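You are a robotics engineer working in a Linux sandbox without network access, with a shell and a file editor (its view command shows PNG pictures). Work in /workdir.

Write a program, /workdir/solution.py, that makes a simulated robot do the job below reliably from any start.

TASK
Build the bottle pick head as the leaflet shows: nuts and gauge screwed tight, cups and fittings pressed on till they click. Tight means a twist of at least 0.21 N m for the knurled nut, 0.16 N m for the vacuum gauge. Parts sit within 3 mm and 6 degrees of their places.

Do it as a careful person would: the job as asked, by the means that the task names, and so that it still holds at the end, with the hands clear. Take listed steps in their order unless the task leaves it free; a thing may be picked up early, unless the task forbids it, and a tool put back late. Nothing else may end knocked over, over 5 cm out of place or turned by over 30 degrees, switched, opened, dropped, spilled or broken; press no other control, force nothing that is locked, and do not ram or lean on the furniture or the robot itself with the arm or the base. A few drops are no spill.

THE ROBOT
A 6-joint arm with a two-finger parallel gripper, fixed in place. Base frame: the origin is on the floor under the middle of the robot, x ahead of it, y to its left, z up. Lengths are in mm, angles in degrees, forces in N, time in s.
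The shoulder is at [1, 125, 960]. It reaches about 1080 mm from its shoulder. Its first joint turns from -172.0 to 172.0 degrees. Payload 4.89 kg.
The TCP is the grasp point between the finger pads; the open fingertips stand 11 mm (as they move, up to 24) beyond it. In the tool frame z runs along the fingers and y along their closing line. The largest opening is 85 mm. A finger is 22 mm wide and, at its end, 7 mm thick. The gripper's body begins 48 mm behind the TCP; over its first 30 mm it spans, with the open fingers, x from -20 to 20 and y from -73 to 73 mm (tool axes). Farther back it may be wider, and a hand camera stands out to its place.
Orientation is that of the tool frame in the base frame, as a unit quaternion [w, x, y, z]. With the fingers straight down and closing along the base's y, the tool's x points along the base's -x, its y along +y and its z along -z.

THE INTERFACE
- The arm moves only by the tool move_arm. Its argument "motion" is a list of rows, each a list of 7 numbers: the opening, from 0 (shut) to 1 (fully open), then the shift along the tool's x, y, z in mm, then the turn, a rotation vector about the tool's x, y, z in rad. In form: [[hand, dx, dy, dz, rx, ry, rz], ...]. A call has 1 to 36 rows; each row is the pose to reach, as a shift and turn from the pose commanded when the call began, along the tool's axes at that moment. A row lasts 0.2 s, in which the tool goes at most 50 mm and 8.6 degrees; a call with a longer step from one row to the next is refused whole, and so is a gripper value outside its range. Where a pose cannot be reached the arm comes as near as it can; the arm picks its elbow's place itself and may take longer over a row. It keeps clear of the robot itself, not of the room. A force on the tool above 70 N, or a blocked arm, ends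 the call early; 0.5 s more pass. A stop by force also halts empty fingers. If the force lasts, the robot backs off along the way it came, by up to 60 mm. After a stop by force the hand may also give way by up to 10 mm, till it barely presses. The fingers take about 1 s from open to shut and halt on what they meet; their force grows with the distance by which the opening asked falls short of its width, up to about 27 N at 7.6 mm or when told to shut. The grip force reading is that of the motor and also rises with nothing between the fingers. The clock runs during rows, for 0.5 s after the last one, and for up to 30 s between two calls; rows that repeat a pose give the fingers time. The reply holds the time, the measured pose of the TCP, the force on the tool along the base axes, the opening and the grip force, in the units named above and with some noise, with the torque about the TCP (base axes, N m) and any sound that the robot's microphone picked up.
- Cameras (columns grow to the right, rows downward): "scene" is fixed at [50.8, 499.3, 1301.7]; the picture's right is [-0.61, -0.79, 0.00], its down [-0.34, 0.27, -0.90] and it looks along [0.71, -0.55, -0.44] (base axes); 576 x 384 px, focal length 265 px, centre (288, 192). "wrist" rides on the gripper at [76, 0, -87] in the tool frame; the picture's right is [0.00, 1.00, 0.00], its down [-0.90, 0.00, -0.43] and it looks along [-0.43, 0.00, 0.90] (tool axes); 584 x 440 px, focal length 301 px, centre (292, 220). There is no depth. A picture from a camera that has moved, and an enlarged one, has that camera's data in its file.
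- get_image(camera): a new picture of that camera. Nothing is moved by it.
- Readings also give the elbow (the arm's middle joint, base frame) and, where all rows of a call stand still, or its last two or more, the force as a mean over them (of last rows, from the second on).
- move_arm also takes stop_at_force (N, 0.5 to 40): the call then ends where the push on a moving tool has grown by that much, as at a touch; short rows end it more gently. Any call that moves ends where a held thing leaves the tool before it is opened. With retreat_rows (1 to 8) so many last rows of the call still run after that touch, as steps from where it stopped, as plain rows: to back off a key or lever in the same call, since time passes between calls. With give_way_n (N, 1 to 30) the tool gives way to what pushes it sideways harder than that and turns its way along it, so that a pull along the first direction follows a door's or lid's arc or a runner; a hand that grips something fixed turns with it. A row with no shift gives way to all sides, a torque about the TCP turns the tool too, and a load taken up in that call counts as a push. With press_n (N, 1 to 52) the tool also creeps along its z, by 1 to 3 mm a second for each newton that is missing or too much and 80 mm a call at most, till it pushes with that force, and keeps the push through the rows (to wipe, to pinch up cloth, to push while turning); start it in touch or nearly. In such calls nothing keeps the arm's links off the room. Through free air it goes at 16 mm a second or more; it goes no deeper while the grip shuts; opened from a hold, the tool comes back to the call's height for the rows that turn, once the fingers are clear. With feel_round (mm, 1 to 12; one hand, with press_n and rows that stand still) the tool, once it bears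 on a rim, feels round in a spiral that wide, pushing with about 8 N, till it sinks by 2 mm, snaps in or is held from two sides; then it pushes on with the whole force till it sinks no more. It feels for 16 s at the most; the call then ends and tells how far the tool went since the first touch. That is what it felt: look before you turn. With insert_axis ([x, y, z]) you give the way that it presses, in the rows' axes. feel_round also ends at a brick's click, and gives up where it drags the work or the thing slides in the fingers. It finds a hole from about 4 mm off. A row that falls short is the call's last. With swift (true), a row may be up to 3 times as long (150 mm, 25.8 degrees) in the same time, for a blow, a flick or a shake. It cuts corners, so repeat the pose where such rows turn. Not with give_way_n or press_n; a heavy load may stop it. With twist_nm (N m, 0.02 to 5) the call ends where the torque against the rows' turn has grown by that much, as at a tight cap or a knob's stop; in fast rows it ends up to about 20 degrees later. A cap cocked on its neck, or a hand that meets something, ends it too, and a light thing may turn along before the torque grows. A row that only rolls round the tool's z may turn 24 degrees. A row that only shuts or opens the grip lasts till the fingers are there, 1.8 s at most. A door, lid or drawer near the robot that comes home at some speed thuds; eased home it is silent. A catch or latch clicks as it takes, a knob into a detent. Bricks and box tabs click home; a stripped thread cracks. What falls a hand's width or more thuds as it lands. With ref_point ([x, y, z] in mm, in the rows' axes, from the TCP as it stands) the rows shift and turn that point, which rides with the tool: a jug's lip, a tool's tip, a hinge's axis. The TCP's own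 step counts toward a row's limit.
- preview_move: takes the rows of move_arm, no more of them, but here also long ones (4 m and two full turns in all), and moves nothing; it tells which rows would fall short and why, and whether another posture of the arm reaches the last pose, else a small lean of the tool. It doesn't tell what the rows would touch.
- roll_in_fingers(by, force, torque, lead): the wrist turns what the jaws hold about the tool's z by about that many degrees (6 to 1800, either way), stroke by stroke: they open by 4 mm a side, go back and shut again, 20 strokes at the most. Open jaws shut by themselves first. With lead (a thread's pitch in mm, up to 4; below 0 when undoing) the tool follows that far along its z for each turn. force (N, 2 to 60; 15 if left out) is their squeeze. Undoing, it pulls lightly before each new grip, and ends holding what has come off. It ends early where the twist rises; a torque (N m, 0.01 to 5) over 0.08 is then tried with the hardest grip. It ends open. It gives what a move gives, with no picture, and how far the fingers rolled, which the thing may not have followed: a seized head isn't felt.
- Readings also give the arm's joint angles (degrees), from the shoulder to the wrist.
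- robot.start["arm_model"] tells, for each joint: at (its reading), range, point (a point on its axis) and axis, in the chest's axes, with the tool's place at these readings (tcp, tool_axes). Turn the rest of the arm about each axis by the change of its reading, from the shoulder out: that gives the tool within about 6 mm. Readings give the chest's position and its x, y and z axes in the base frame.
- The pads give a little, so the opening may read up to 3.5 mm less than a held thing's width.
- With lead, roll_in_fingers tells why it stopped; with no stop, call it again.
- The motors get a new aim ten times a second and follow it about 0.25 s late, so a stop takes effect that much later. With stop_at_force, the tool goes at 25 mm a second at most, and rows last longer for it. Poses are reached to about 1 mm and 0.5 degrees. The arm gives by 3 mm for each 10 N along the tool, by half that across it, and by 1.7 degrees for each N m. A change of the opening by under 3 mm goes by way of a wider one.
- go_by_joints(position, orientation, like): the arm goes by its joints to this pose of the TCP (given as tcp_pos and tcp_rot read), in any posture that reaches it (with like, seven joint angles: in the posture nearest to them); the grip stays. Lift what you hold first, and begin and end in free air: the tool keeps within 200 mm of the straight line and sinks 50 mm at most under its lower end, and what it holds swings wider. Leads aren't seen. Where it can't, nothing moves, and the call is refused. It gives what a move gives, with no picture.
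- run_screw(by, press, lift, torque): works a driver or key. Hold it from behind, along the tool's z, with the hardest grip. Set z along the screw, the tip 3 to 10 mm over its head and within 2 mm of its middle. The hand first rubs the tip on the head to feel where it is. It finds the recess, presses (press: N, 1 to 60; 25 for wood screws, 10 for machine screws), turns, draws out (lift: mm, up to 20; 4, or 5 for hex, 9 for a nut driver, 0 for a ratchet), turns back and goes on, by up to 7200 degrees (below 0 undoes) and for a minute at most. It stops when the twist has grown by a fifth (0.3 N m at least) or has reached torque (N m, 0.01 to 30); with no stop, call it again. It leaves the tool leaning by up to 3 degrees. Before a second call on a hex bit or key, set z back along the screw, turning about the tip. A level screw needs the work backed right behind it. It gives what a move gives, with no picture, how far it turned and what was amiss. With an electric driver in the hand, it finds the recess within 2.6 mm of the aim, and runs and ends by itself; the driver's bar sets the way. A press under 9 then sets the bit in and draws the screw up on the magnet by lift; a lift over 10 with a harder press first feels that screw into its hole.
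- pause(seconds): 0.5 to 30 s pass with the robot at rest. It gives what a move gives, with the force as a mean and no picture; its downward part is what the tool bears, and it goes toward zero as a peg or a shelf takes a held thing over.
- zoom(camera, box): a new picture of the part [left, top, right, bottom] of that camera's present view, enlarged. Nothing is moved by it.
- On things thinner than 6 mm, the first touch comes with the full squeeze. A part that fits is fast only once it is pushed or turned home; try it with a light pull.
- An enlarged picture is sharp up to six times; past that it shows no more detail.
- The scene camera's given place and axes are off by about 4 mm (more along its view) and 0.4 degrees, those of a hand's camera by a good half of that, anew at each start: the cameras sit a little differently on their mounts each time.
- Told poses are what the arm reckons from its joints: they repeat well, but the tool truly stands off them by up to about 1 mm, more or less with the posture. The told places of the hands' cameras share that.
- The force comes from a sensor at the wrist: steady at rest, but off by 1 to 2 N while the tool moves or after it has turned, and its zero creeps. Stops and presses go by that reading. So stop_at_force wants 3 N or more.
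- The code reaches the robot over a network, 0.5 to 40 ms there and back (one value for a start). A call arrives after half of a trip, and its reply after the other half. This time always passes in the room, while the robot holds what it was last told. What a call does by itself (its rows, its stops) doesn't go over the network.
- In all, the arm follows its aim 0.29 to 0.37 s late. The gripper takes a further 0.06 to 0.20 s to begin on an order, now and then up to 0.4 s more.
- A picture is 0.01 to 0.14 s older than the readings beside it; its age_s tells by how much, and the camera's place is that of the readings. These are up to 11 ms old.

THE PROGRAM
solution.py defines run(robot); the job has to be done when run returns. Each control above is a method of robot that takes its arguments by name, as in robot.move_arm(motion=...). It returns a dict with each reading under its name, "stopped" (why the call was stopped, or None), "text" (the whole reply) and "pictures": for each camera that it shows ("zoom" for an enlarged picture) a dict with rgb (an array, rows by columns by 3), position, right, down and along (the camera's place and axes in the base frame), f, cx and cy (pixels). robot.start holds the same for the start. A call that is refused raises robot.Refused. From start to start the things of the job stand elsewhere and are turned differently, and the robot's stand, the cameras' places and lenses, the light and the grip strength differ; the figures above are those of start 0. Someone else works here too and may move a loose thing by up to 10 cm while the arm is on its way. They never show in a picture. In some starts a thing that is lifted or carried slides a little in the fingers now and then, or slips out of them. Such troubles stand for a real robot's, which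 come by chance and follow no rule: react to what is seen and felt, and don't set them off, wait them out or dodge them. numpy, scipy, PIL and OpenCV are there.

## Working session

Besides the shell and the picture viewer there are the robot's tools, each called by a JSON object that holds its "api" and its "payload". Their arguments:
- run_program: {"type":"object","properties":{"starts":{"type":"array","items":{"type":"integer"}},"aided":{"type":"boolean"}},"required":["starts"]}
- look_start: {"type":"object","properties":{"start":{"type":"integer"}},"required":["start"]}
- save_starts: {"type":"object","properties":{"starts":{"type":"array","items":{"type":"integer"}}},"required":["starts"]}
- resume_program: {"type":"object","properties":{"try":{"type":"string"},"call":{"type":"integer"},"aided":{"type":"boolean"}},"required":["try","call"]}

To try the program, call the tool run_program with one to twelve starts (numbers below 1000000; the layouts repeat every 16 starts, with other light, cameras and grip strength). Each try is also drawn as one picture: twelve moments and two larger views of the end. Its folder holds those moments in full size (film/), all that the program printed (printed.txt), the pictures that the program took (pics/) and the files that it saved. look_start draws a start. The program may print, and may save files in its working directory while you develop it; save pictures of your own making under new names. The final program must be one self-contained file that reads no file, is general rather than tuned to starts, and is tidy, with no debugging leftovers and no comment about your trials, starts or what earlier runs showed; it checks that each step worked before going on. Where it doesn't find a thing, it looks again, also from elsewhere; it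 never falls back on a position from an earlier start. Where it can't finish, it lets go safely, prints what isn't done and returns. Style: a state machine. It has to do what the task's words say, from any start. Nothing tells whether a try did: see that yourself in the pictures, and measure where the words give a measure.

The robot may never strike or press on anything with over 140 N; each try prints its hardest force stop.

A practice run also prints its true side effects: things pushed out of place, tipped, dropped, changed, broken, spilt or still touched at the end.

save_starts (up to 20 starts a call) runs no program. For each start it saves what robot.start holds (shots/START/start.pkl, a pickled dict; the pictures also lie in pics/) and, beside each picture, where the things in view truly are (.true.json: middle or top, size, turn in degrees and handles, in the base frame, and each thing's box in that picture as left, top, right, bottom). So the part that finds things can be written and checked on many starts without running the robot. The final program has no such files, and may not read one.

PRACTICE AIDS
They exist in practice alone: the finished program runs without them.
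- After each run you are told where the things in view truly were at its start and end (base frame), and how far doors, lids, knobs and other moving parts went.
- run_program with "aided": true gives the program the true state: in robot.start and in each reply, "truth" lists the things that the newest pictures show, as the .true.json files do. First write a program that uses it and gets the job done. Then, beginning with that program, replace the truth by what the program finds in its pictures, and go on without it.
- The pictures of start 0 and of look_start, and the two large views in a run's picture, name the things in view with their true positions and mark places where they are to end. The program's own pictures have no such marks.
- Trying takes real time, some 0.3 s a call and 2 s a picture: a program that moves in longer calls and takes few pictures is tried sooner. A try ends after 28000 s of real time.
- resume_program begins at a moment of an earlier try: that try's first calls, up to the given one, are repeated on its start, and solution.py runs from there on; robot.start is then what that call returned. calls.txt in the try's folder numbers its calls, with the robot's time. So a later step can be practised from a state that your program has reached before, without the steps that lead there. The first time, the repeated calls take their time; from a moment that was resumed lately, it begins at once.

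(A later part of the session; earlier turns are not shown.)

```bash
cd /workdir && cat src/a_core.py src/b_shapes.py
```

```text
"""Builds the bottle pick head as its leaflet shows.

Lengths are in mm and angles in degrees.  The job is a state machine (class
Job, at the end).  The sections before it hold the geometry, the arm, the
shapes of the things, the vision, the planner and the hand's skills.
"""
import enum
import itertools
from dataclasses import dataclass, field
from functools import cached_property, lru_cache

import cv2
import numpy as np
from scipy.ndimage import gaussian_filter1d, maximum_filter1d
from scipy.optimize import least_squares
from scipy.sparse.csgraph import dijkstra
from scipy.spatial.transform import Rotation


class Trouble(Exception):
    """A step did not go as planned."""


# ---------------------------------------------------------------- geometry

X, Y, Z = np.eye(3)
DOWN = np.diag([-1.0, 1.0, -1.0])


def vec(*values):
    return np.array(values, float)


def norm(v):
    return np.sqrt(dot(v, v))


def dot(a, b):
    return np.einsum("...i,...i", a, b)


def unit(v):
    return v / np.maximum(norm(v), 1e-9)[..., None]


def level(v):
    return v * vec(1, 1, 0)


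def angle(a, b):
    return np.degrees(np.arccos(np.clip(dot(unit(a), unit(b)), -1, 1)))


def heading(v):
    return np.degrees(np.arctan2(v[1], v[0]))


def direction(yaw, tilt=90.0):
    """Unit vectors that lean from the vertical by tilt toward the heading yaw."""
    yaw, tilt = np.radians(np.broadcast_arrays(yaw, tilt))
    return np.stack([np.sin(tilt) * np.cos(yaw), np.sin(tilt) * np.sin(yaw), np.cos(tilt)], -1)


def circle(count):
    return level(direction(np.arange(count) * 360 / count))


def turn(axis, degrees):
    return cv2.Rodrigues(unit(axis) * np.radians(degrees))[0]


def swing(a, b):
    """The shortest rotation that takes direction a to direction b."""
    normal = np.cross(a, b)
    return turn(normal if norm(normal) > 1e-8 else np.cross(a, vec(0.6, 0.8, 0)), angle(a, b))


def lattice(*ranges):
    return np.stack(np.meshgrid(*ranges, indexing="ij"), -1).astype(float)


@dataclass
class Pose:
    p: np.ndarray
    R: np.ndarray = field(default_factory=lambda: np.eye(3))

    @property
    def axis(self):
        return self.R[:, 2]

    @property
    def inverse(self):
        return Pose(-self.p @ self.R, self.R.T)

    def __matmul__(self, other):
        return Pose(self.out(other.p), self.R @ other.R)

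    def out(self, local):
        return self.p + np.asarray(local, float) @ self.R.T

    def into(self, point):
        return (np.asarray(point, float) - self.p) @ self.R

    def at(self, *local):
        return Pose(self.out(local), self.R)

    def shifted(self, shift):
        return Pose(self.p + shift, self.R)

    def turned(self, rotation, about):
        return Pose(about + rotation @ (self.p - about), rotation @ self.R)

    def rotvec_to(self, other):
        return Rotation.from_matrix(self.R.T @ other.R).as_rotvec()

    def near(self, other, slack):
        """Whether another pose is within so many mm and degrees."""
        return max(norm(other.p - self.p), np.degrees(norm(self.rotvec_to(other)))) < slack

    def toward(self, other, share):
        return Pose(self.p + share * (other.p - self.p), self.R @ cv2.Rodrigues(share * self.rotvec_to(other))[0])

    def steps_to(self, other, step, turn_step=7.5):
        """Evenly spaced poses after this one, up to and with the other."""
        count = int(max(norm(other.p - self.p) / step, np.degrees(norm(self.rotvec_to(other))) / turn_step)) + 1
        return [self.toward(other, k / count) for k in range(1, count + 1)]


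# --------------------------------------------------------------------- arm

UPPER_ARM, FOREARM, SIDE_OFFSET, WRIST_LINK, TOOL_LENGTH = 425.0, 392.0, 134.0, 100.0, 242.2
FULL_OPENING, LINK_RADIUS = 85.0, 70.0
CAMERA = Pose(vec(76.0, 0, -87.15), turn(Y, -25.486) @ turn(Z, 90))


def fingertip(opening):
    """How far the fingertips stand beyond the TCP."""
    return np.sqrt(57.2 ** 2 - (opening / 2 - 5) ** 2) - 32.6


def tool_axes(yaw, along=-Z):
    """Fingers pointing along a direction, with the camera looking toward the heading yaw."""
    return swing(-Z, along) @ turn(Z, yaw) @ DOWN


class Arm:
    """Moves the tool to poses in the base frame and keeps the last readings.

    Rows count from the commanded pose, which is not told and differs a little
    from the measured one, as the joints stick; aim is the estimate of it.
    """

    def __init__(self, robot):
        self.robot = robot
        model = robot.start["arm_model"]
        self.base = np.add(robot.start["chest position"], model["point"][0])
        self.limits = np.delete(np.array(model["range"], float), 2, 0)
        self.reply = robot.start
        self.bias = np.zeros(3)
        self.aim, self.doubt = self.pose, 1.0
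        self.opening = min(self.width, FULL_OPENING)

    @property
    def pose(self):
        w, x, y, z = self.reply["tcp_rot"]
        return Pose(self.bias + self.reply["tcp_pos"], Rotation.from_quat([x, y, z, w]).as_matrix())

    @property
    def width(self):
        return self.reply["grip_width"]

    def rebase(self, offset):
        """Shifts the readings, so that they agree with the places told for the camera."""
        self.bias, self.aim = self.bias + offset, self.aim.shifted(offset)

    def solve(self, pose):
        """Joint angles for a pose (elbow up), and the chain of points from the elbow to the wrist."""
        x, y, z = pose.R.T
        wrist = pose.p - TOOL_LENGTH * z - self.base
        q1 = np.arctan2(wrist[1], wrist[0]) - np.arcsin(min(1, SIDE_OFFSET / norm(wrist[:2])))
        ahead, left = vec(np.cos(q1), np.sin(q1), 0), vec(-np.sin(q1), np.cos(q1), 0)
        link = unit((z @ ahead) * Z - z[2] * ahead)
        fore = wrist - WRIST_LINK * link
        r, h = fore @ ahead, fore[2]
        q3 = np.arccos(min(1, (r * r + h * h - UPPER_ARM ** 2 - FOREARM ** 2) / (2 * UPPER_ARM * FOREARM)))
        q2 = np.arctan2(r, h) - np.arctan2(FOREARM * np.sin(q3), UPPER_ARM + FOREARM * np.cos(q3))
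        q4 = q2 + q3 + np.arctan2(link[2], link @ ahead)
        joints = np.degrees([q1, q2, q3, q4, np.arccos(z @ left), np.arctan2(link @ y, -link @ x)])
        elbow = UPPER_ARM * (np.sin(q2) * ahead + np.cos(q2) * Z)
        return joints, self.base + np.array([elbow, fore - 127 * left, fore, wrist])

    def links(self, pose):
        """Points along the forearm's end and the wrist."""
        elbow, *chain = self.solve(pose)[1]
        chain = [0.3 * elbow + 0.7 * chain[0], *chain]
        return np.vstack([np.linspace(a, b, 3) for a, b in zip(chain, chain[1:])])

    def reaches(self, pose, spare=12.0):
        joints, chain = self.solve(pose)
        return bool(np.all(joints > self.limits[:, 0] + spare) and np.all(joints < self.limits[:, 1] - spare)
                    and abs(joints[4] - 90) < 80 - spare and norm(level(chain[2] - self.base)) > 200 + 3 * spare)

    def drawn_in(self, pose):
        """A pose brought toward the robot as far as it takes for the elbow to stay bent."""
        poses = (pose.shifted(by * unit(level(self.base - pose.p))) for by in range(0, 150, 10))
        return next((q for q in poses if self.solve(q)[0][2] > 10), pose)

    def yaw_of(self, pose):
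        """The yaw of tool_axes, counted so that the last joint does not pass its ends between two of them."""
        yaw = heading(swing(pose.axis, -Z) @ -pose.R[:, 0])
        joints = self.solve(pose)[0]
        return yaw + 360 * round((joints[0] - joints[5] - yaw) / 360)

    def sweep(self, goal, step, via=()):
        """Poses on straight lines by way of some places to a goal; the wrist turns the way that its joints allow."""
        start, yaws = self.aim, (self.yaw_of(self.aim), self.yaw_of(goal))
        corners = np.array([start.p, *(level(place) + goal.p[2] * Z for place in via), goal.p])
        along = np.append(0, np.cumsum(norm(np.diff(corners, axis=0))))
        count = int(max(along[-1] / step, np.hypot(yaws[1] - yaws[0], angle(start.axis, goal.axis)) / 7)) + 1
        return [Pose(vec(*(np.interp(share * along[-1], along, values) for values in corners.T)),
                     tool_axes(np.interp(share, (0, 1), yaws), start.axis + share * (goal.axis - start.axis)))
                for share in np.arange(1, count + 1) / count]

    def take(self, reply, aim=None):
        """Keeps a reply and weighs the measured pose against the one aimed at."""
        self.reply = reply
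        now = self.pose
        if aim is None or reply["stopped"] or norm(aim.p - now.p) > 3 or norm(aim.rotvec_to(now)) > 0.02:
            self.aim, self.doubt = now, 1.0
        else:
            grown = self.doubt + 0.1 + (norm(aim.p - self.aim.p) / 150) ** 2
            self.doubt = grown / (grown + 1)
            self.aim = Pose(aim.toward(now, self.doubt).p, aim.toward(now, 0.4).R)
        return reply

    def follow(self, poses, **options):
        """One row for each pose, in as many calls as that takes; ends early if a call is stopped."""
        while poses:
            chunk, poses = (poses, []) if len(poses) <= 36 else (poses[:34] + poses[33:34] * 2, poses[34:])
            rows = [[self.opening / FULL_OPENING, *self.aim.into(q.p), *self.aim.rotvec_to(q)] for q in chunk]
            reply = self.robot.move_arm(motion=np.array(rows).tolist(), **options)
            self.take(reply, None if "press_n" in options else chunk[-1])
            if reply["stopped"] or not self.aim.near(chunk[-1], 5):
                break
        return self.reply

    def move(self, *goals, step=40.0, settle=2, **options):
        legs = zip((self.aim,) + goals, goals)
        return self.follow([q for a, b in legs for q in a.steps_to(b, step)] + [goals[-1]] * settle, **options)

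    def grip(self, opening):
        self.opening = float(opening)
        return self.follow([self.aim] * 2)


# ------------------------------------------------------------------ solids

LEAST_GAP, ROOMY_GAP = 1.4, 5.0


@dataclass
class Solid:
    """A box, or a cylinder round its third axis."""
    pose: Pose
    half: np.ndarray
    round: bool = False

    def skin(self, spacing):
        """Points all over the surface."""
        ticks = [np.linspace(-1, 1, int(2 * h / spacing) + 2) for h in self.half]
        points = lattice(*ticks).reshape(-1, 3)
        points = points[abs(points).max(1) > 0.999]
        if self.round:
            points[:, :2] = unit(points[:, :2]) * abs(points[:, :2]).max(1, keepdims=True)
        return self.pose.out(points * self.half)

    @cached_property
    def fine_skin(self):
        return self.skin(5)

    def hit(self, origin, rays):
        """After how many of their lengths some rays from an origin enter the solid, if they do."""
        origin, rays = self.pose.into(origin), rays @ self.pose.R + 1e-9
        middle, half = -origin / rays, self.half / abs(rays)
        if self.round:
            pace = norm(rays[..., :2])[..., None]
            middle[..., :2] = -(rays[..., :2] @ origin[:2, None]) / pace ** 2
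            inside = self.half[0] ** 2 - norm((origin + middle * rays)[..., :2])[..., None] ** 2
            half[..., :2] = np.sign(inside) * np.sqrt(abs(inside)) / pace
        enter, leave = (middle - half).max(-1), (middle + half).min(-1)
        return np.where((enter < leave) & (enter > 0), enter, np.inf)


def box(frame, *spans):
    low, high = np.sort(np.array(spans, float)).T
    return Solid(frame.at(*(low + high) / 2), (high - low) / 2)


def post(frame, radius, low, high):
    return Solid(frame.at(0, 0, (low + high) / 2), vec(radius, radius, (high - low) / 2), True)


class Solids:
    """Several solids, packed to give many distances at once."""

    def __init__(self, solids):
        self.solids = list(solids)
        self.axes = np.array([s.pose.R.T for s in self.solids], np.float32)
        self.offsets = np.array([s.pose.p @ s.pose.R for s in self.solids], np.float32)[..., None]
        self.halves = np.array([s.half for s in self.solids], np.float32)[..., None]
        self.round = np.array([s.round for s in self.solids])

    def distances(self, points, which=slice(None)):
        """Signed distances, one row for each solid."""
        local = abs(self.axes[which] @ np.reshape(points, (-1, 3)).T.astype(np.float32) - self.offsets[which])
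        round_ = self.round[which]
        local[round_, 0] = np.sqrt(np.square(local[round_, :2]).sum(1))
        local[round_, 1] = 0
        beyond = local - self.halves[which]
        return np.sqrt(np.square(np.maximum(beyond, 0)).sum(1)) + np.minimum(beyond.max(1), 0)

    def gap(self, points):
        """Signed distance of each point from the nearest solid."""
        flat = np.reshape(points, (-1, 3))
        gaps = [self.distances(flat[first:first + 4000]).min(0) for first in range(0, len(flat) + 1, 4000)]
        return np.concatenate(gaps).reshape(np.shape(points)[:-1])

    def gripper_gap(self, poses, opening):
        """The gripper's least distance from the solids at some poses; exact between LEAST_GAP and ROOMY_GAP."""
        patches, radii = gripper_patches(opening)
        rough = self.distances([pose.out(patches[:, 0]) for pose in poses]).reshape(-1, len(poses), len(radii))
        close = rough - radii < ROOMY_GAP
        if rough.min() < LEAST_GAP or not close.any():
            return rough.min()
        points = [pose.out(patches[which].reshape(-1, 3)) for pose, which in zip(poses, close.any(0))]
        return self.distances(np.vstack(points), close.any((1, 2))).min()

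    def near(self, points, reach):
        far = self.distances(points).min(1)
        return Solids(s for s, d in zip(self.solids, far) if d <= max(reach, far.min()))


@lru_cache(None)
def gripper(opening):
    """The solids of the gripper in the tool frame; the last one is the camera."""
    tool, tip, inner = Pose(np.zeros(3)), fingertip(opening), opening / 2
    solids = []
    for side in (tool, Pose(tool.p, turn(Z, 180))):
        finger = side.at(0, inner, tip)
        solids += [box(finger, (-11, 11), (0, 7.5), (-38, 0)), box(finger, (-7.5, 7.5), (7, 14.5), (-40, -7)),
                   box(finger, (-13.5, 13.5), (2, 22), (-54, -39)), box(finger, (-13.5, 13.5), (16, 32), (-57, -45))]
        hinge = vec(0, 62 + opening / 17, -69 - opening / 4.25)
        for a, b, half_width in ((vec(0, inner + 26, tip - 51), hinge, 7), (vec(0, 30, -88), hinge, 7),
                                 (vec(0, inner + 8, tip - 46), vec(0, 13, -78), 18)):
            link = side @ Pose((a + b) / 2, swing(Z, a - b))
            solids.append(Solid(link, vec(half_width, 6, norm(a - b) / 2 + 5)))
    return solids + [box(tool, (-20, 20), (-20, 20), (-80, -48)), box(tool, (-32, 32), (-42, 42), (-102, -76)),
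                     post(tool, 42, -200, -102), box(tool, (-56, -30), (-13, 13), (-120, -84)),
                     box(tool, (40, 98), (-14, 14), (-117, -82))]


@lru_cache(None)
def gripper_skin(opening, spacing):
    return np.vstack([s.skin(spacing if s.pose.p[2] > -15 else 1.7 * spacing) for s in gripper(opening)])


@lru_cache(None)
def gripper_patches(opening):
    """The gripper's skin cut into small patches, each with its middle point first, and their radii."""
    patches = [gripper_skin(opening, 4)]
    for _ in range(7):
        patches = [half for p in patches for half in np.array_split(p[p[:, np.ptp(p, axis=0).argmax()].argsort()], 2)]
    patches = np.array([np.resize(p[norm(p - p.mean(0)).argsort()], patches[0].shape) for p in patches])
    return patches, norm(patches - patches[:, :1]).max(1)


# ------------------------------------------------------------------ things

OUTLINE_POINTS = 96


def spread(*arrays):
    """OUTLINE_POINTS evenly chosen rows of each array."""
    return [a[np.linspace(0, len(a) - 1, OUTLINE_POINTS).round().astype(int)] for a in arrays]


@dataclass(eq=False)
class Turned:
    """A kind of part that is round about its axis; its pose is that of its middle, upright as when fitted."""
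    name: str
    colour: str
    profile: list     # (radius, height) round the half section
    zone: tuple       # heights between which the pads may hold it
    width: float      # its width there
    rests: tuple      # tilts at which it lies still on a table
    reversible: bool = False
    painted: tuple = (-1, -1)  # the radius and the height beyond which it shows its colour

    @cached_property
    def height(self):
        return max(z for _, z in self.profile)

    @cached_property
    def section(self):
        return np.array(self.profile, float) - [0, self.height / 2]

    @cached_property
    def size(self):
        return norm(self.section).max()

    def solids(self, pose):
        walls = zip(self.section, self.section[1:])
        return [post(pose, max(a[0], b[0]), a[1], b[1]) for a, b in walls if b[1] > a[1]]

    @cached_property
    def skin(self):
        walls = zip(self.section, self.section[1:])
        rings = np.vstack([np.linspace(a, b, int(norm(b - a) / 7) + 2) for a, b in walls if b[1] > a[1]])
        return np.vstack([r * circle(16) + z * Z for r, z in np.unique(rings, axis=0)])

    def first_hits(self, points, sight, steps):
        """Whether each ray, followed through the steps along sight, meets the part, and where it first does."""
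        plan = np.zeros((2000, 500), np.uint8)
        cv2.fillPoly(plan, [np.round(self.section * 20 + [0, 1000]).astype(np.int32)], 1)
        trail = points[:, None] + steps[:, None] * sight
        rows, columns = np.clip(trail[..., 2] * 20 + 1000, 0, 1999), np.clip(norm(trail[..., :2]) * 20, 0, 499)
        inside = cv2.erode(plan, np.ones((5, 5)))[rows.astype(int), columns.astype(int)] > 0
        return inside.any(1), trail[np.arange(len(points)), inside.argmax(1)]

    @lru_cache(None)
    def aspect(self, slope):
        """Edges as seen from an angle to the axis: points, directions, and points inside and outside."""
        sight, points, tangents = direction(0, np.clip(slope, 1, 179)), [], []
        normals = unit(np.roll(self.section, -1, 0) - self.section)[:, ::-1] * [1, -1]
        for a, b, before, normal in zip(self.section, np.roll(self.section, -1, 0), np.roll(normals, 1, 0), normals):
            spokes = circle(int(7 * a[0]) + 1)
            if before @ normal > 0.3:  # a blunt corner shows only where it is the outline
                facing = np.array([n[0] * spokes @ sight + n[1] * sight[2] for n in (before, normal)])
                spokes = spokes[facing.min(0) < 0.05]
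            if a[0] > 0:
                points.append(a[0] * spokes + a[1] * Z)
                tangents.append(np.cross(Z, spokes))
            if normal[0] * sight[0] > abs(normal[1] * sight[2]):
                yaw = np.degrees(np.arccos(-normal[1] * sight[2] / (normal[0] * sight[0])))
                for spoke in direction([yaw, -yaw]):
                    points.append(np.linspace(a, b, int(1.6 * norm(b - a)) + 2)[1:-1] @ [spoke, Z])
                    tangents.append(np.tile(unit(b - a) @ [spoke, Z], (len(points[-1]), 1)))
        points, tangents = np.vstack(points), np.vstack(tangents)
        shown = ~self.first_hits(points, sight, np.arange(0.5, 60, 0.5))[0]
        points, tangents = points[shown], tangents[shown]
        beside = np.vstack(points + vec(1.3, -1.3)[:, None, None] * unit(np.cross(tangents, sight)))
        met, hits = self.first_hits(beside, sight, np.arange(60, -60, -0.5))
        painted = met & (norm(hits[:, :2]) > self.painted[0]) & (hits[:, 2] + self.height / 2 > self.painted[1])
        return np.array(spread(points, tangents, beside[painted if painted.any() else met], beside[~met]), np.float32)

    def outline(self, places, axes, stride):
        """For poses in a camera's frame, the aspects in that camera's axes."""
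        axis, sight = axes[:, :, 2], unit(-places)
        side = unit(np.cross(axis, sight + 1e-5))
        slopes, index = np.unique(np.round(angle(axis, sight) / 6).astype(int) * 6, return_inverse=True)
        aspects = np.array([self.aspect(slope)[:, ::stride] for slope in slopes.tolist()])
        return aspects[index] @ np.stack([np.cross(side, axis), side, axis], 1).astype(np.float32)[:, None]


@dataclass(eq=False)
class Plate:
    """A kind of flat thing; its pose is that of its middle, with the second axis along its length."""
    name: str
    colour: str
    half: np.ndarray
    holes: list = ()   # (u, v, radius)
    pins: list = ()    # (u, v, radius, height)
    rests: tuple = (0,)
    reversible: bool = True

    @cached_property
    def height(self):
        return 2 * self.half[2]

    @cached_property
    def width(self):
        return 2 * self.half[0]

    @cached_property
    def size(self):
        return norm(self.half)

    def solids(self, pose):
        return [Solid(pose, self.half)] + [post(pose.at(u, v, self.half[2]), r, 0, h) for u, v, r, h in self.pins]

    @cached_property
    def skin(self):
        return Solid(Pose(np.zeros(3)), self.half).skin(10)

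    @cached_property
    def aspect(self):
        corners = self.half * [[1, 1, 1], [-1, 1, 1], [-1, -1, 1], [1, -1, 1]]
        sides = list(zip(corners, np.roll(corners, -1, 0)))
        points = [np.linspace(a, b, int(2 * norm(b - a) ** 0.5))[1:-1] for a, b in sides]
        tangents = [np.tile(unit(line[1] - line[0]), (len(line), 1)) for line in points]
        rim, inward = np.vstack(points), np.cross(Z, np.vstack(tangents))
        points += [vec(u, v, self.half[2]) + r * circle(12) for u, v, r in self.holes]
        tangents += [np.cross(Z, circle(12))] * len(self.holes)
        return np.array(spread(np.vstack(points), np.vstack(tangents), rim + 4 * inward, rim - 14 * inward), np.float32)

    def outline(self, places, axes, stride):
        """For poses in a camera's frame, the edges of the face that is turned to the camera, in its axes."""
        axes = np.where(dot(axes[:, :, 2], places)[:, None, None] < 0, axes, axes @ DOWN)
        return self.aspect[:, ::stride] @ axes.transpose(0, 2, 1).astype(np.float32)[:, None]


@dataclass(eq=False)
class Thing:
    kind: object
    pose: Pose
    score: float = 0.0

    @cached_property
    def solids(self):
        return self.kind.solids(self.pose)

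    @property
    def skin(self):
        return self.pose.out(self.kind.skin)

    @property
    def tilt(self):
        tilt = angle(self.pose.axis, Z)
        return min(tilt, 180 - tilt) if self.kind.reversible else tilt


# The manifold's frame has its origin at the gauge port; u points to the row of seats and v to the blue port.
STEM_PLACES, STUD_PLACES, ROW, TABLE = (78, 26, -26, -78), (140, -140), 50, -52
PORT_SPACING, RING_RADIUS, RING_HEIGHT = 170, 13.9, 0.4

SLEEVE = Turned("spacer sleeve", "dark", [(4.5, 0), (10, 0), (10, 28), (4.5, 28)],
                zone=(0, 28), width=20, rests=(0, 90), reversible=True)
SPRING = Turned("coil spring", "gold", [(6.1, 0), (7.4, 0), (7.4, 23), (6.1, 23)],
                zone=(0, 23), width=15.8, rests=(0, 90), reversible=True)
STEM = Turned("cup stem", "steel",
              [(0, 0), (2.3, 0), (4.8, 2.5), (4.8, 44), (8.9, 44), (8.9, 50), (6, 50), (6, 82), (4.5, 84), (3.8, 84),
               (3.8, 90.5), (2.5, 92), (0, 92)],
              zone=(50, 82), width=12, rests=(90,))
NUT = Turned("knurled nut", "dark", [(4.2, 0), (8, 0), (8, 4), (13.8, 4), (13.8, 14), (4.2, 14)],
             zone=(4, 14), width=27.5, rests=(0, 90, 180))
CUP = Turned("suction cup", "red",
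             [(4, 0), (7.4, 0), (7.4, 10), (16, 13.6), (16, 15), (11, 18.2), (16, 21.1), (16, 22.6), (11, 25),
              (17, 29.5), (2.9, 25.4)],
             zone=(13.6, 29.5), width=33, rests=(0, 58, 88, 180))
RED_FITTING, BLUE_FITTING = (
    Turned(colour + " air fitting", colour,
           [(0, 0), (3.3, 0), (4.75, 1.5), (4.75, 11), (9, 11), (9, 16.5), (8.4, 16.5), (8.4, 36), (2.9, 36),
            (2.9, 20), (0, 20)],
           zone=(16.5, 36), width=17, rests=(0, 90, 180), painted=(-1, 17)) for colour in ("red", "blue"))
GAUGE = Turned("vacuum gauge", "dark",
               [(0, 0), (3.3, 0), (4.75, 1.5), (4.75, 8), (8, 8), (8, 21), (17, 21), (20, 23), (20, 38), (18, 38),
                (0, 38)],
               zone=(23, 38), width=40, rests=(0, 54, 90, 180), painted=(17.8, -1))
PARTS = (SLEEVE, SPRING, STEM, NUT, CUP, RED_FITTING, BLUE_FITTING, GAUGE)

BAR = Plate("keeper bar", "blue", vec(14, 160, 4),
            [(0, v, 6.5) for v in STEM_PLACES] + [(0, v, 4.5) for v in STUD_PLACES])
STEM_BOARD = Plate("stem board", "white", vec(85, 105, 9), [(60, v, 5.2) for v in STEM_PLACES],
                   [(u, v, 4.2, 9) for u in (-60, 0) for v in STEM_PLACES])
CUP_BOARD = Plate("cup board", "white", vec(88, 100, 9), [(u, 70, 5.2) for u in (-60, 0, 60)],
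                  [(u, v, 3.5, 9) for u in (-35, 35) for v in (0, -66)])


def manifold_solids(frame):
    return ([box(frame, (-22, 75), (-165, 165), (-30, 0)), box(frame, (-33, 90), (-90, 90), (TABLE - 8, TABLE + 8)),
             post(frame.at(28, 0, 0), 45, TABLE, -30)]
            + [post(frame.at(u, v, 0), 8, TABLE, TABLE + 15) for u in (-17, 75) for v in (-75, 75)]
            + [post(frame.at(ROW, v, 0), 4, 0, 48) for v in STUD_PLACES])


def rest_solids(bar):
    """The wooden rest, from the pose of the bar that lies on it."""
    return [box(bar.at(0, v, 0), (-24, 24), (-5, 5), (-16, -4)) for v in (-110, 110)] + [
        box(bar, (-5, 5), (-105, 105), (-16, -12))]


def leaflet_solids(foot):
    """The leaning leaflet and its prop, from the middle of its lower edge."""
    return [box(foot @ Pose(np.zeros(3), turn(Y, 34)), (-3, 25), (-218, 218), (0, 330)),
            box(foot, (20, 200), (-218, 218), (0, 30))]
```

```bash
cd /workdir && cat src/c_vision.py
```

```text
# ---------------------------------------------------------------- pictures

EDGE_DIRECTIONS = 8


def sample(image, pixels):
    """Image values at a two-dimensional array of pixel positions."""
    pixels = np.clip(pixels, -9999, 9999).astype(np.float32)
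    return cv2.remap(image, pixels[..., 0], pixels[..., 1], cv2.INTER_LINEAR, borderMode=cv2.BORDER_REPLICATE)


def blurred(image, sigma):
    return cv2.GaussianBlur(image.astype(np.float32), (0, 0), sigma)


def ramp(value, low, high):
    return np.clip((value - low) / (high - low), 0, 1)


def disc(radius):
    return cv2.getStructuringElement(cv2.MORPH_ELLIPSE, (2 * int(radius) + 1,) * 2)


class Edges:
    """The sharp edge points of an image, and the nearest of them for each pixel and direction."""

    def __init__(self, image):
        smooth = blurred(image, 1.0)
        gx, gy = (np.atleast_3d(cv2.Sobel(smooth, -1, *order, scale=0.125)) for order in ((1, 0), (0, 1)))
        xx, yy, xy = dot(gx, gx), dot(gy, gy), dot(gx, gy)
        slant, size = np.arctan2(2 * xy, xx - yy) / 2, np.sqrt((xx + yy + np.hypot(xx - yy, 2 * xy)) / 2)
        noise = max(np.percentile(size[::4, ::4], 35), 0.3)
        pixels = lattice(*map(np.arange, size.shape))[..., ::-1].astype(np.float32)
        normal = np.stack([np.cos(slant), np.sin(slant)], -1)
        far_before, before, after, far_after = (sample(size, pixels + k * normal) for k in (-3.5, -1, 1, 3.5))
        rise = size - np.minimum(far_before, far_after)
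        keep = (size > before) & (size >= after) & (rise > 2.2 * noise) & (rise > 0.4 * size)
        shift = (before - after)[keep] / (before + after - 2 * size)[keep] / 2
        self.points = np.vstack([[-999, -999], pixels[keep] + shift[:, None] * normal[keep]]).astype(np.float32)
        self.strength = np.append(0, ramp(rise[keep] / noise, 1, 6)).astype(np.float32)
        tables = []
        for k in range(EDGE_DIRECTIONS):
            chosen = abs(np.cos(slant[keep] - k * np.pi / EDGE_DIRECTIONS)) < 0.36
            plain = np.ones(size.shape, np.uint8)
            plain[keep] = ~chosen
            labels = cv2.distanceTransformWithLabels(plain, cv2.DIST_L2, 5, labelType=cv2.DIST_LABEL_PIXEL)[1]
            tables.append(np.append(0, 1 + np.flatnonzero(chosen))[labels[::2, ::2]])
        self.table = np.array(tables, np.min_scalar_type(len(self.points)))

    def nearest(self, directions, pixels):
        column, row = np.moveaxis((pixels / 2 + 0.5).astype(np.int32), -1, 0)
        return self.table.take((directions * self.table.shape[1] + row) * self.table.shape[2] + column, mode="clip")


class View:
    """A picture that the wrist camera took of things at about some distance; screens are solids that hide things."""

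    def __init__(self, picture, mount, grey, opening, screens=(), distance=430):
        self.rgb = np.ascontiguousarray(picture["rgb"], np.uint8)
        self.size = np.array(self.rgb.shape[1::-1])
        self.f, self.centre = picture["f"], vec(picture["cx"], picture["cy"]) - 0.5
        axes = np.stack([picture["right"], picture["down"], picture["along"]], 1)
        self.told = Pose(vec(*picture["position"]), Rotation.from_matrix(axes).as_matrix())
        self.tool = self.told @ CAMERA.inverse
        self.fingers = [Solid(self.tool @ s.pose, s.half) for s in gripper(round(opening))[:-4]]
        self.grey, self.usual_scale = grey, self.f / distance
        self.held_width = 0
        self.last_colour, self.found_edges = {}, {}
        self.remount(mount)
        self.screen(screens)

    def screen(self, screens):
        self.screens = [*screens, *self.fingers]
        self.__dict__.pop("depth", None)

    def remount(self, mount):
        self.eye = self.told @ Pose(mount[:3], cv2.Rodrigues(np.radians(mount[3:]))[0])

    def pixels(self, local):
        return self.centre.astype(local.dtype) + self.f * local[..., :2] / np.maximum(local[..., 2:], 1)

    def project(self, points):
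        return self.pixels(self.eye.into(points))

    def scale(self, point):
        """Pixels per mm at a point."""
        return self.f / max(self.eye.into(point)[2], 1.0)

    def inside(self, pixels, margin=0):
        middle = (self.size - 1) / 2
        u, v = (abs(pixels[..., k] - float(middle[k])) <= middle[k] - margin for k in (0, 1))
        return u & v

    @cached_property
    def depth(self):
        """For each pixel, the depth of the nearest screen."""
        width, height = self.size
        flat = (lattice(np.arange(0.5, height, 2), np.arange(0.5, width, 2))[..., ::-1] - self.centre) / self.f
        rays = np.dstack([flat, np.ones(flat.shape[:2])]).astype(np.float32)
        depth = np.full(flat.shape[:2], 9999, np.float32)
        for solid in self.screens:
            corners = np.clip(self.project(solid.skin(9999)), 0, self.size).astype(int) // 2
            (left, top), (right, bottom) = corners.min(0), corners.max(0) + 1
            patch = np.s_[top:bottom, left:right]
            depth[patch] = np.minimum(depth[patch], solid.hit(self.eye.p, rays[patch] @ self.eye.R.T))
        return cv2.resize(depth, (width, height), interpolation=cv2.INTER_NEAREST).ravel()

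    def locate(self, local):
        """For points in the camera's frame: their pixels, the indexes of these, and whether they are in sight."""
        pixels = self.pixels(local)
        inside = self.inside(pixels, 2)
        whole = (pixels + 0.5).astype(np.int32)
        index = (whole[..., 1] * self.size[0] + whole[..., 0]) * inside
        return pixels, index, inside & (local[..., 2] < self.depth[index] + 3.5)

    def pinches(self, local):
        """Whether points of a held part, in the camera's frame, are where it is pressed into the pads."""
        return self.held_width > 0 and abs(self.tool.into(self.eye.out(local))[..., 1]) < self.held_width / 2 + 1.3

    def colour(self, name):
        """How much each pixel has a colour, from 0 to 1, taking the table as grey."""
        if name not in self.last_colour:
            r, g, b = cv2.split((blurred(self.rgb, 0.8) + 4) / (self.grey + 4).astype(np.float32))
            warm, yellow = (r - g) / (r + g), (g - b) / (g + b)
            neutral, brush = ramp(abs(warm) + abs(yellow), 0.3, 0.2), disc(3.5 * self.usual_scale)
            share = {
                "red": lambda: ramp(warm, 0.18, 0.3),
                "blue": lambda: ramp((b - r) / (b + r), 0.1, 0.25),
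                "dark": lambda: ramp(np.maximum(r, b), 0.75, 0.45),
                "white": lambda: neutral * ramp(g, 1.15, 1.4),
                "steel": lambda: neutral * ramp(cv2.morphologyEx(np.log(g), cv2.MORPH_GRADIENT, brush), 0.1, 0.2),
                "gold": lambda: cv2.morphologyEx(ramp(np.minimum(yellow, 2.2 * (yellow - warm)), 0.1, 0.3),
                                                 cv2.MORPH_CLOSE, brush),
            }[name]()
            self.last_colour = {name: share}
        return self.last_colour[name]

    def edges(self, colour):
        """The picture's edges; where a spring's turns are told apart, its closed outline is added."""
        closed = colour == "gold" and self.usual_scale > 2.5
        if closed not in self.found_edges:
            self.found_edges[closed] = Edges(np.dstack([self.rgb, 150 * self.colour(colour)]) if closed else self.rgb)
        return self.found_edges[closed]


# ---------------------------------------------------------- finding things

BARELY_SEEN, FAINTLY_SEEN, SEEN, SURELY_SEEN = 0.13, 0.18, 0.3, 0.5


class Fit:
    """Poses of one kind of thing, compared with its outline in some views, all at once."""

    def __init__(self, kind, views, places, axes):
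        self.kind, self.views = kind, views
        self.places, self.axes = np.array(places, float), np.array(axes, float)
        self.moved = np.zeros((len(self.places), 6))

    def matches(self, stride):
        """For each view, the poses in it, their outlines and how far the picture's edges are from these."""
        for view in self.views:
            local = view.eye.into(self.places).astype(np.float32)
            shown = np.flatnonzero(view.inside(view.pixels(local), -0.5 * self.kind.size * view.usual_scale))
            for first in range(0, len(shown), 1000):
                which = shown[first:first + 1000]
                outline = self.kind.outline(local[which], view.eye.R.T @ self.axes[which], stride)
                points, tangents = outline[:, 0] + local[which, None], outline[:, 1]
                pixels, _, seen = view.locate(points)
                normals = np.cross(points, tangents)
                slant = np.arctan2(normals[..., 0], -normals[..., 1]) * (EDGE_DIRECTIONS / np.pi)
                edges = view.edges(self.kind.colour)
                nearest = edges.nearest(np.rint(slant).astype(np.int32) % EDGE_DIRECTIONS, pixels)
                gap, normals, mm = edges.points[nearest] - pixels, unit(normals), points[..., 2] / view.f
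                off = dot(gap, normals[..., :2]) * mm
                far = np.maximum(abs(off), (norm(gap) - 1.4) * mm)
                yield view, which, outline, normals, off, far, seen, edges.strength[nearest]

    def scores(self, tolerance, stride=1):
        """For each pose, the share of its outline that lies on edges on all sides, weighed by its colour."""
        sides, tints = np.zeros((len(self.places), 2, 4)), np.zeros((3, len(self.places)))
        across = circle(8)[:4] @ swing(-Z, sum(view.eye.axis for view in self.views)).T
        for view, which, outline, normals, _, far, seen, strength in self.matches(stride):
            local = outline + view.eye.into(self.places[which, None, None]).astype(np.float32)
            facing = np.square(np.square(normals @ (across @ view.eye.R).T.astype(np.float32)))
            pinched = ~seen & view.pinches(local[:, 0])
            matched = seen * strength * np.exp(-0.5 * (far / tolerance) ** 2) + 0.6 * pinched
            sides[which] += np.stack([matched, 0.1 + 0.9 * (seen | pinched)], 1) @ facing / seen.shape[1]
            _, index, clear = view.locate(local[:, 2:])
            colour = view.colour(self.kind.colour).ravel()[index] * clear
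            tints[:, which] += np.mean([colour[:, 0], colour[:, 1], clear[:, 0]], 2)
        shares, (inner, outer, clear) = sides[:, 0] / (sides[:, 1] + 0.07), tints
        if self.kind is STEM:  # where it lies it mirrors the table, and less of its outline shows
            shares, outer = shares * (1 + 0.35 * ramp(abs(self.axes[:, 2, 2:]), 0.5, 0.25)), 0
        colour = (inner - 0.4 * outer) / (clear + 0.01)
        return (shares.min(1) + shares.mean(1)) / 2 * (0.25 + 0.75 * ramp(colour, 0, 0.6))

    def keep(self, which):
        self.places, self.axes, self.moved = self.places[which], self.axes[which], self.moved[which]

    def keep_best(self, count, tolerance, stride, each):
        """Keeps the best poses, but only so many in each small square of the table."""
        order = np.argsort(-self.scores(tolerance, stride))
        squares = np.floor(self.places[order, :2] / 12) @ [1, 1000]
        grouped = np.argsort(squares, kind="stable")
        rank = np.arange(len(order)) - np.searchsorted(squares[grouped], squares[grouped])
        self.keep(order[np.sort(grouped[rank < each])[:count]])

    def refine(self, tolerances, freedom, frame=np.eye(3), stride=1):
        """Draws the poses onto the edges; freedom is how far they may shift and turn along a frame's axes."""
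        turned = np.kron(np.eye(2), frame)
        stiffness = turned @ np.diag(np.r_[freedom[:3], np.radians(freedom[3:])] ** -2.0) @ turned.T
        for tolerance in tolerances:
            system, pull = np.tile(stiffness, (len(self.places), 1, 1)), -self.moved @ stiffness
            for view, which, outline, normals, off, far, seen, strength in self.matches(stride):
                slopes = np.dstack([normals @ view.eye.R.T, np.cross(outline[:, 0], normals) @ view.eye.R.T])
                weight = 0.2 * stride * seen * strength / (tolerance + far ** 2 / tolerance) ** 2
                weighted = (slopes * weight[..., None]).transpose(0, 2, 1)
                system[which] += weighted @ slopes
                pull[which] += (weighted @ off[..., None])[..., 0]
            step = np.linalg.solve(system, pull[..., None])[..., 0]
            self.moved += step
            self.places += step[:, :3]
            self.axes = Rotation.from_rotvec(step[:, 3:]).as_matrix() @ self.axes

    def shaken(self, copies, by):
        """These poses and others near them, some end for end, in case they have caught on the wrong edges."""
        scatter = np.random.default_rng(0).normal(size=(2, copies, len(self.places), 3))
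        scatter[:, 0] = 0
        axes = np.vstack([self.axes @ DOWN if copy % 2 else self.axes for copy in range(copies)])
        turns = Rotation.from_rotvec(np.vstack(scatter[1]) * by / self.kind.size).as_matrix()
        return Fit(self.kind, self.views, np.vstack(self.places + by * scatter[0]), turns @ axes)

    def things(self, tolerance):
        found = [Thing(self.kind, Pose(p, R), s) for p, R, s in zip(self.places, self.axes, self.scores(tolerance))]
        return sorted(found, key=lambda thing: -thing.score)


def likely_places(kind, views, places):
    """Those places round which most views show edges of all directions, and the kind's colour."""
    votes, reach = np.zeros(len(places)), min(kind.size, 0.75 * kind.width + 2)
    for view in views:
        pixels, index, seen = view.locate(view.eye.into(places))
        if seen.any():
            edges, radius = view.edges(kind.colour), reach * view.scale(places[seen].mean(0))
            nearest = edges.nearest(np.arange(EDGE_DIRECTIONS)[:, None], pixels[seen])
            ringed = (norm(edges.points[nearest] - pixels[seen]) < radius).sum(0) >= EDGE_DIRECTIONS - 1
            tinted = cv2.blur(view.colour(kind.colour), (int(1.4 * radius),) * 2).ravel()[index[seen]]
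            votes[seen] += np.where(ringed & (tinted > (0.05 if kind is GAUGE else 0.25)), 1, -1)
    places = places[votes > 0]
    return places[np.unique(np.floor(places / min(kind.size / 4.5, 6)), axis=0, return_index=True)[1]]


def resting_axes(kind):
    """Ways in which a part may stand, lie or lean, and how high its middle then is, to within a few mm."""
    axes = []
    for tilt in np.linspace(0, 90, 4) if kind.reversible else np.linspace(0, 180, 15 if kind is STEM else 7):
        count = int((1.1 * kind.size + 3) * np.sin(np.radians(tilt))) + 1
        axes += [turn(Z, yaw) @ turn(Y, tilt) for yaw in np.arange(count) * 360 / count]
    axes = np.array(axes)
    return axes, -(axes[:, 2] @ kind.skin.T).min(1)


def find_parts(kind, views, spots, tolerance, count=250):
    """The best poses of a kind of part that rests on one of the spots."""
    (axes, lifts), fit = resting_axes(kind), Fit(kind, views, np.empty((0, 3)), np.empty((0, 3, 3)))
    layers = (lifts - lifts.min()) // 10
    for alike in (layers == layer for layer in np.unique(layers)):
        middles = likely_places(kind, views, spots + lifts[alike].mean() * Z)
        for some in np.array_split(middles, len(middles) * alike.sum() // 50000 + 1):
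            places = some[:, None] + (lifts[alike] - lifts[alike].mean())[:, None] * Z
            fit = Fit(kind, views, np.vstack([fit.places, *places]), np.vstack([fit.axes] + len(some) * [axes[alike]]))
            fit.keep_best(8 * count, 2.0, 6, 60)
    fit.refine((2.5, 1.8), (4, 4, 2, 15, 15, 15), stride=3)
    fit.keep_best(count, 1.0, 2, 12)
    fit.refine(np.geomspace(1.5, tolerance, 6), (6, 6, 2, 20, 20, 20))
    for _ in range(2 if kind is STEM else 0):
        fit.keep_best(count // 5, tolerance, 1, 3)
        fit = fit.shaken(30, 1.5)
        fit.refine(np.geomspace(1.0, tolerance, 4), (3, 3, 3, 5, 5, 5))
    fit.keep_best(count, tolerance, 1, 12)
    return fit.things(tolerance)


def find_stem(hole, views):
    """The best pose of a stem that stands in a hole of its board, upright or askew."""
    poses = [Pose(hole.p, swing(Z, Z + lean * spoke)).at(0, 0, 36.5) for lean in (0, 0.08, 0.16) for spoke in circle(12)]
    fit = Fit(STEM, views, [pose.p for pose in poses], [pose.R for pose in poses])
    fit.refine(np.geomspace(2, 0.6, 8), (1, 1, 1, 2, 2, 2))
    return fit.things(0.6)[0]


def merit(find, solids):
    """A find's score, lessened if it would float or be sunk in something."""
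    gap = solids.gap(find.skin).min()
    return find.score * (1 - 0.4 * ramp(-gap, 1.2, 4) - 0.3 * ramp(gap, 1.8, 4))


def overlap(thing, other):
    apart = norm(other.pose.p - thing.pose.p)
    if apart > other.kind.size + thing.kind.size:
        return False
    return apart < 9 or Solids(other.solids).gap(thing.pose.out(0.7 * thing.kind.skin[::3])).min() < -0.5


def distinct(things, taken=()):
    """The best of the things, without those that would share their room with a better one."""
    kept = []
    for thing in sorted(things, key=lambda thing: -thing.score):
        if not any(overlap(thing, other) for other in [*taken, *kept]):
            kept.append(thing)
    return kept


def plan_view(views, points, colour):
    """For a level grid of points, how much they have a colour: from -1 to 1, and 0 where no view shows them."""
    total, count = np.zeros((2,) + points.shape[:2], np.float32)
    for view in views:
        _, index, seen = view.locate(view.eye.into(points))
        total += seen * (2 * view.colour(colour).ravel()[index] - 1)
        count += seen
    return total / (count + 0.01)


def find_patches(views, frame, colour, half, span, border, yaws=45):
    """Poses of rectangles of a colour in a frame's plane; border gives the width of the plain strips round them."""
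    points = frame.out(lattice(np.arange(*span, 3), np.arange(-600, 600, 3), [0])[:, :, 0])
    plan, offsets = plan_view(views, points, colour), lattice(*[np.arange(-240, 241, 3)] * 2)
    found = []
    for yaw in np.arange(-yaws, yaws, 1.5):
        local = offsets @ turn(Z, yaw)[:2, :2]
        inner = np.all(abs(local) < half[:2], -1)
        outer = np.all((-local < half[:2] + border[0]) & (local < half[:2] + border[1]), -1) & ~inner
        inner &= np.any(abs(local) > half[:2] - 20, -1)
        match = cv2.filter2D(plan, -1, (inner / inner.sum() - outer / outer.sum()) / 2, borderType=cv2.BORDER_CONSTANT)
        peaks = (match == cv2.dilate(match, np.ones((25, 25)))) & (match > 0.3)
        found += [(score, Pose(p, frame.R @ turn(Z, yaw))) for score, p in zip(match[peaks], points[peaks])]
    return [pose for _, pose in sorted(found, key=lambda pair: -pair[0])]


def find_board(kind, views, frame):
    """The best pose of a board on the table, as a list of one thing or none."""
    faces = find_patches(views, frame.at(0, 0, TABLE + kind.height), kind.colour, kind.half, (-240, 280), (15, 15))
    if not faces:
        return []
    fit = Fit(kind, views, [face.p - kind.half[2] * Z for face in faces], [face.R for face in faces])
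    fit.refine(np.geomspace(3, 0.5, 7), (10, 10, 1, 0.1, 0.1, 10))
    return fit.things(0.6)[:1]


def find_bar(views, frame):
    """The best pose of the bar, which may lie askew on other things, as a list of one thing or none."""
    leans = np.array([turn(X, pitch) @ turn(Y, roll) for pitch in range(-24, 25, 3) for roll in range(-60, 91, 30)])
    shifts, found = lattice((-7, 0, 7), (-24, -12, 0, 12, 24), (-9, -4, 1)).reshape(-1, 3), []
    for top in (20, 8, 34, 60, 48, 76, 92, 110, 130):
        faces = find_patches(views, frame.at(0, 0, TABLE + top), BAR.colour, BAR.half, (-240, 280), (15, 15), 90)[:4]
        if faces:
            fit = Fit(BAR, views, np.repeat(np.vstack([face.out(shifts) for face in faces]), len(leans), 0),
                      np.vstack([face.R @ leans for face in faces for _ in shifts]))
            fit.keep_best(600, 3.0, 3, 600)
            fit.refine(np.geomspace(4, 0.5, 8), (10, 10, 6, 5, 10, 10))
            found = sorted(found + fit.things(0.6)[:1], key=lambda bar: -bar.score)
            if found[0].score > SURELY_SEEN + 0.1:
                break
    return [Thing(BAR, Pose(bar.pose.p, bar.pose.R if bar.pose.axis[2] > 0 else bar.pose.R @ DOWN), bar.score)
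            for bar in found[:1]]


def find_leaflet(views, frame):
    """The middle of the leaflet's lower edge, as a list of one pose or none."""
    strips = find_patches(views, frame.at(0, 0, TABLE), "white", vec(20, 210), (100, 480), (20, vec(0, 20)))
    return [strip.at(-20, 0, 0) for strip in strips[:1]]


def find_rings(views, centre):
    """The blue and the red ring round the manifold's ports, if both lie at about the height of a point."""
    ticks = np.arange(-450, 450, 1.5)
    points, offsets = centre + lattice(ticks, ticks, [0])[:, :, 0], lattice(*[np.arange(-13, 14) * 1.5] * 2)
    best, radius = np.zeros((2,) + points.shape[:2]), norm(offsets)
    for view in views:
        (r, _, b), pixels = cv2.split(blurred(view.rgb, 0.7) + 8), view.project(points)
        redness, contrasts = sample((r - b) / (r + b), pixels), []
        for spoke, beside in itertools.product(circle(6), (6, 17.5)):
            on, off = ((unit(offsets) @ spoke[:2] > 0.8) & (abs(radius - middle) < 1.6) for middle in (11.8, beside))
            contrasts.append(cv2.filter2D(redness, -1, on / on.sum() - off / off.sum()))
        best = np.maximum(best, np.array([-np.max(contrasts, 0), np.min(contrasts, 0)]) * view.inside(pixels, 12))
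    rings = np.array([points.reshape(-1, 3)[match.argmax()] for match in best])
    spacing, eye = norm(rings[0] - rings[1]), views[0].eye.p
    if best.max((1, 2)).min() > 0.12 and abs(spacing - PORT_SPACING) < 25:
        return eye + (rings - eye) * PORT_SPACING / spacing
    return None


def ring_pixel(view, centre, red):
    """The pixel of the middle of a ring that lies near a point, or None if it isn't clearly seen."""
    r, _, b = cv2.split(blurred(view.rgb, 1.0))
    spokes, radius = circle(72), RING_RADIUS
    design = np.c_[spokes[:, :2], np.ones(len(spokes))]
    for reach in (9, 2, 0.8):
        radii = np.arange(radius - reach, radius + reach, 0.03)
        values = sample(r - b if red else b - r, view.project(centre + spokes[:, None] * radii[:, None]))
        edge = radii[gaussian_filter1d(values, 6, axis=1, order=1, mode="nearest").argmin(1)]
        fit = least_squares(lambda x: design @ x - edge, [0, 0, radius], loss="soft_l1", f_scale=0.05)
        centre, radius = centre + vec(*fit.x[:2], 0), fit.x[2]
    clear = abs(radius - RING_RADIUS) < 0.8 and np.median(abs(fit.fun)) < 0.15
    return view.project(centre) if clear else None


def adjust(sightings, rings):
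    """The camera's offset on its mount and the rings' places that best explain where the rings were seen."""
    def errors(x):
        mount, places = x[:6], x[6:].reshape(2, 3)
        misses = []
        for view, ring, pixel in sightings:
            view.remount(mount)
            misses += list((view.project(places[ring]) - pixel) / view.f * 180)
        return np.r_[misses, mount[:3] * 0.04, mount[3:] * 0.4, np.diff(places[:, 2]), 0.01 * (places - rings).ravel()]

    x = least_squares(errors, np.r_[np.zeros(6), rings.ravel()], loss="soft_l1", f_scale=0.3).x
    return x[:6], x[6:].reshape(2, 3)
```

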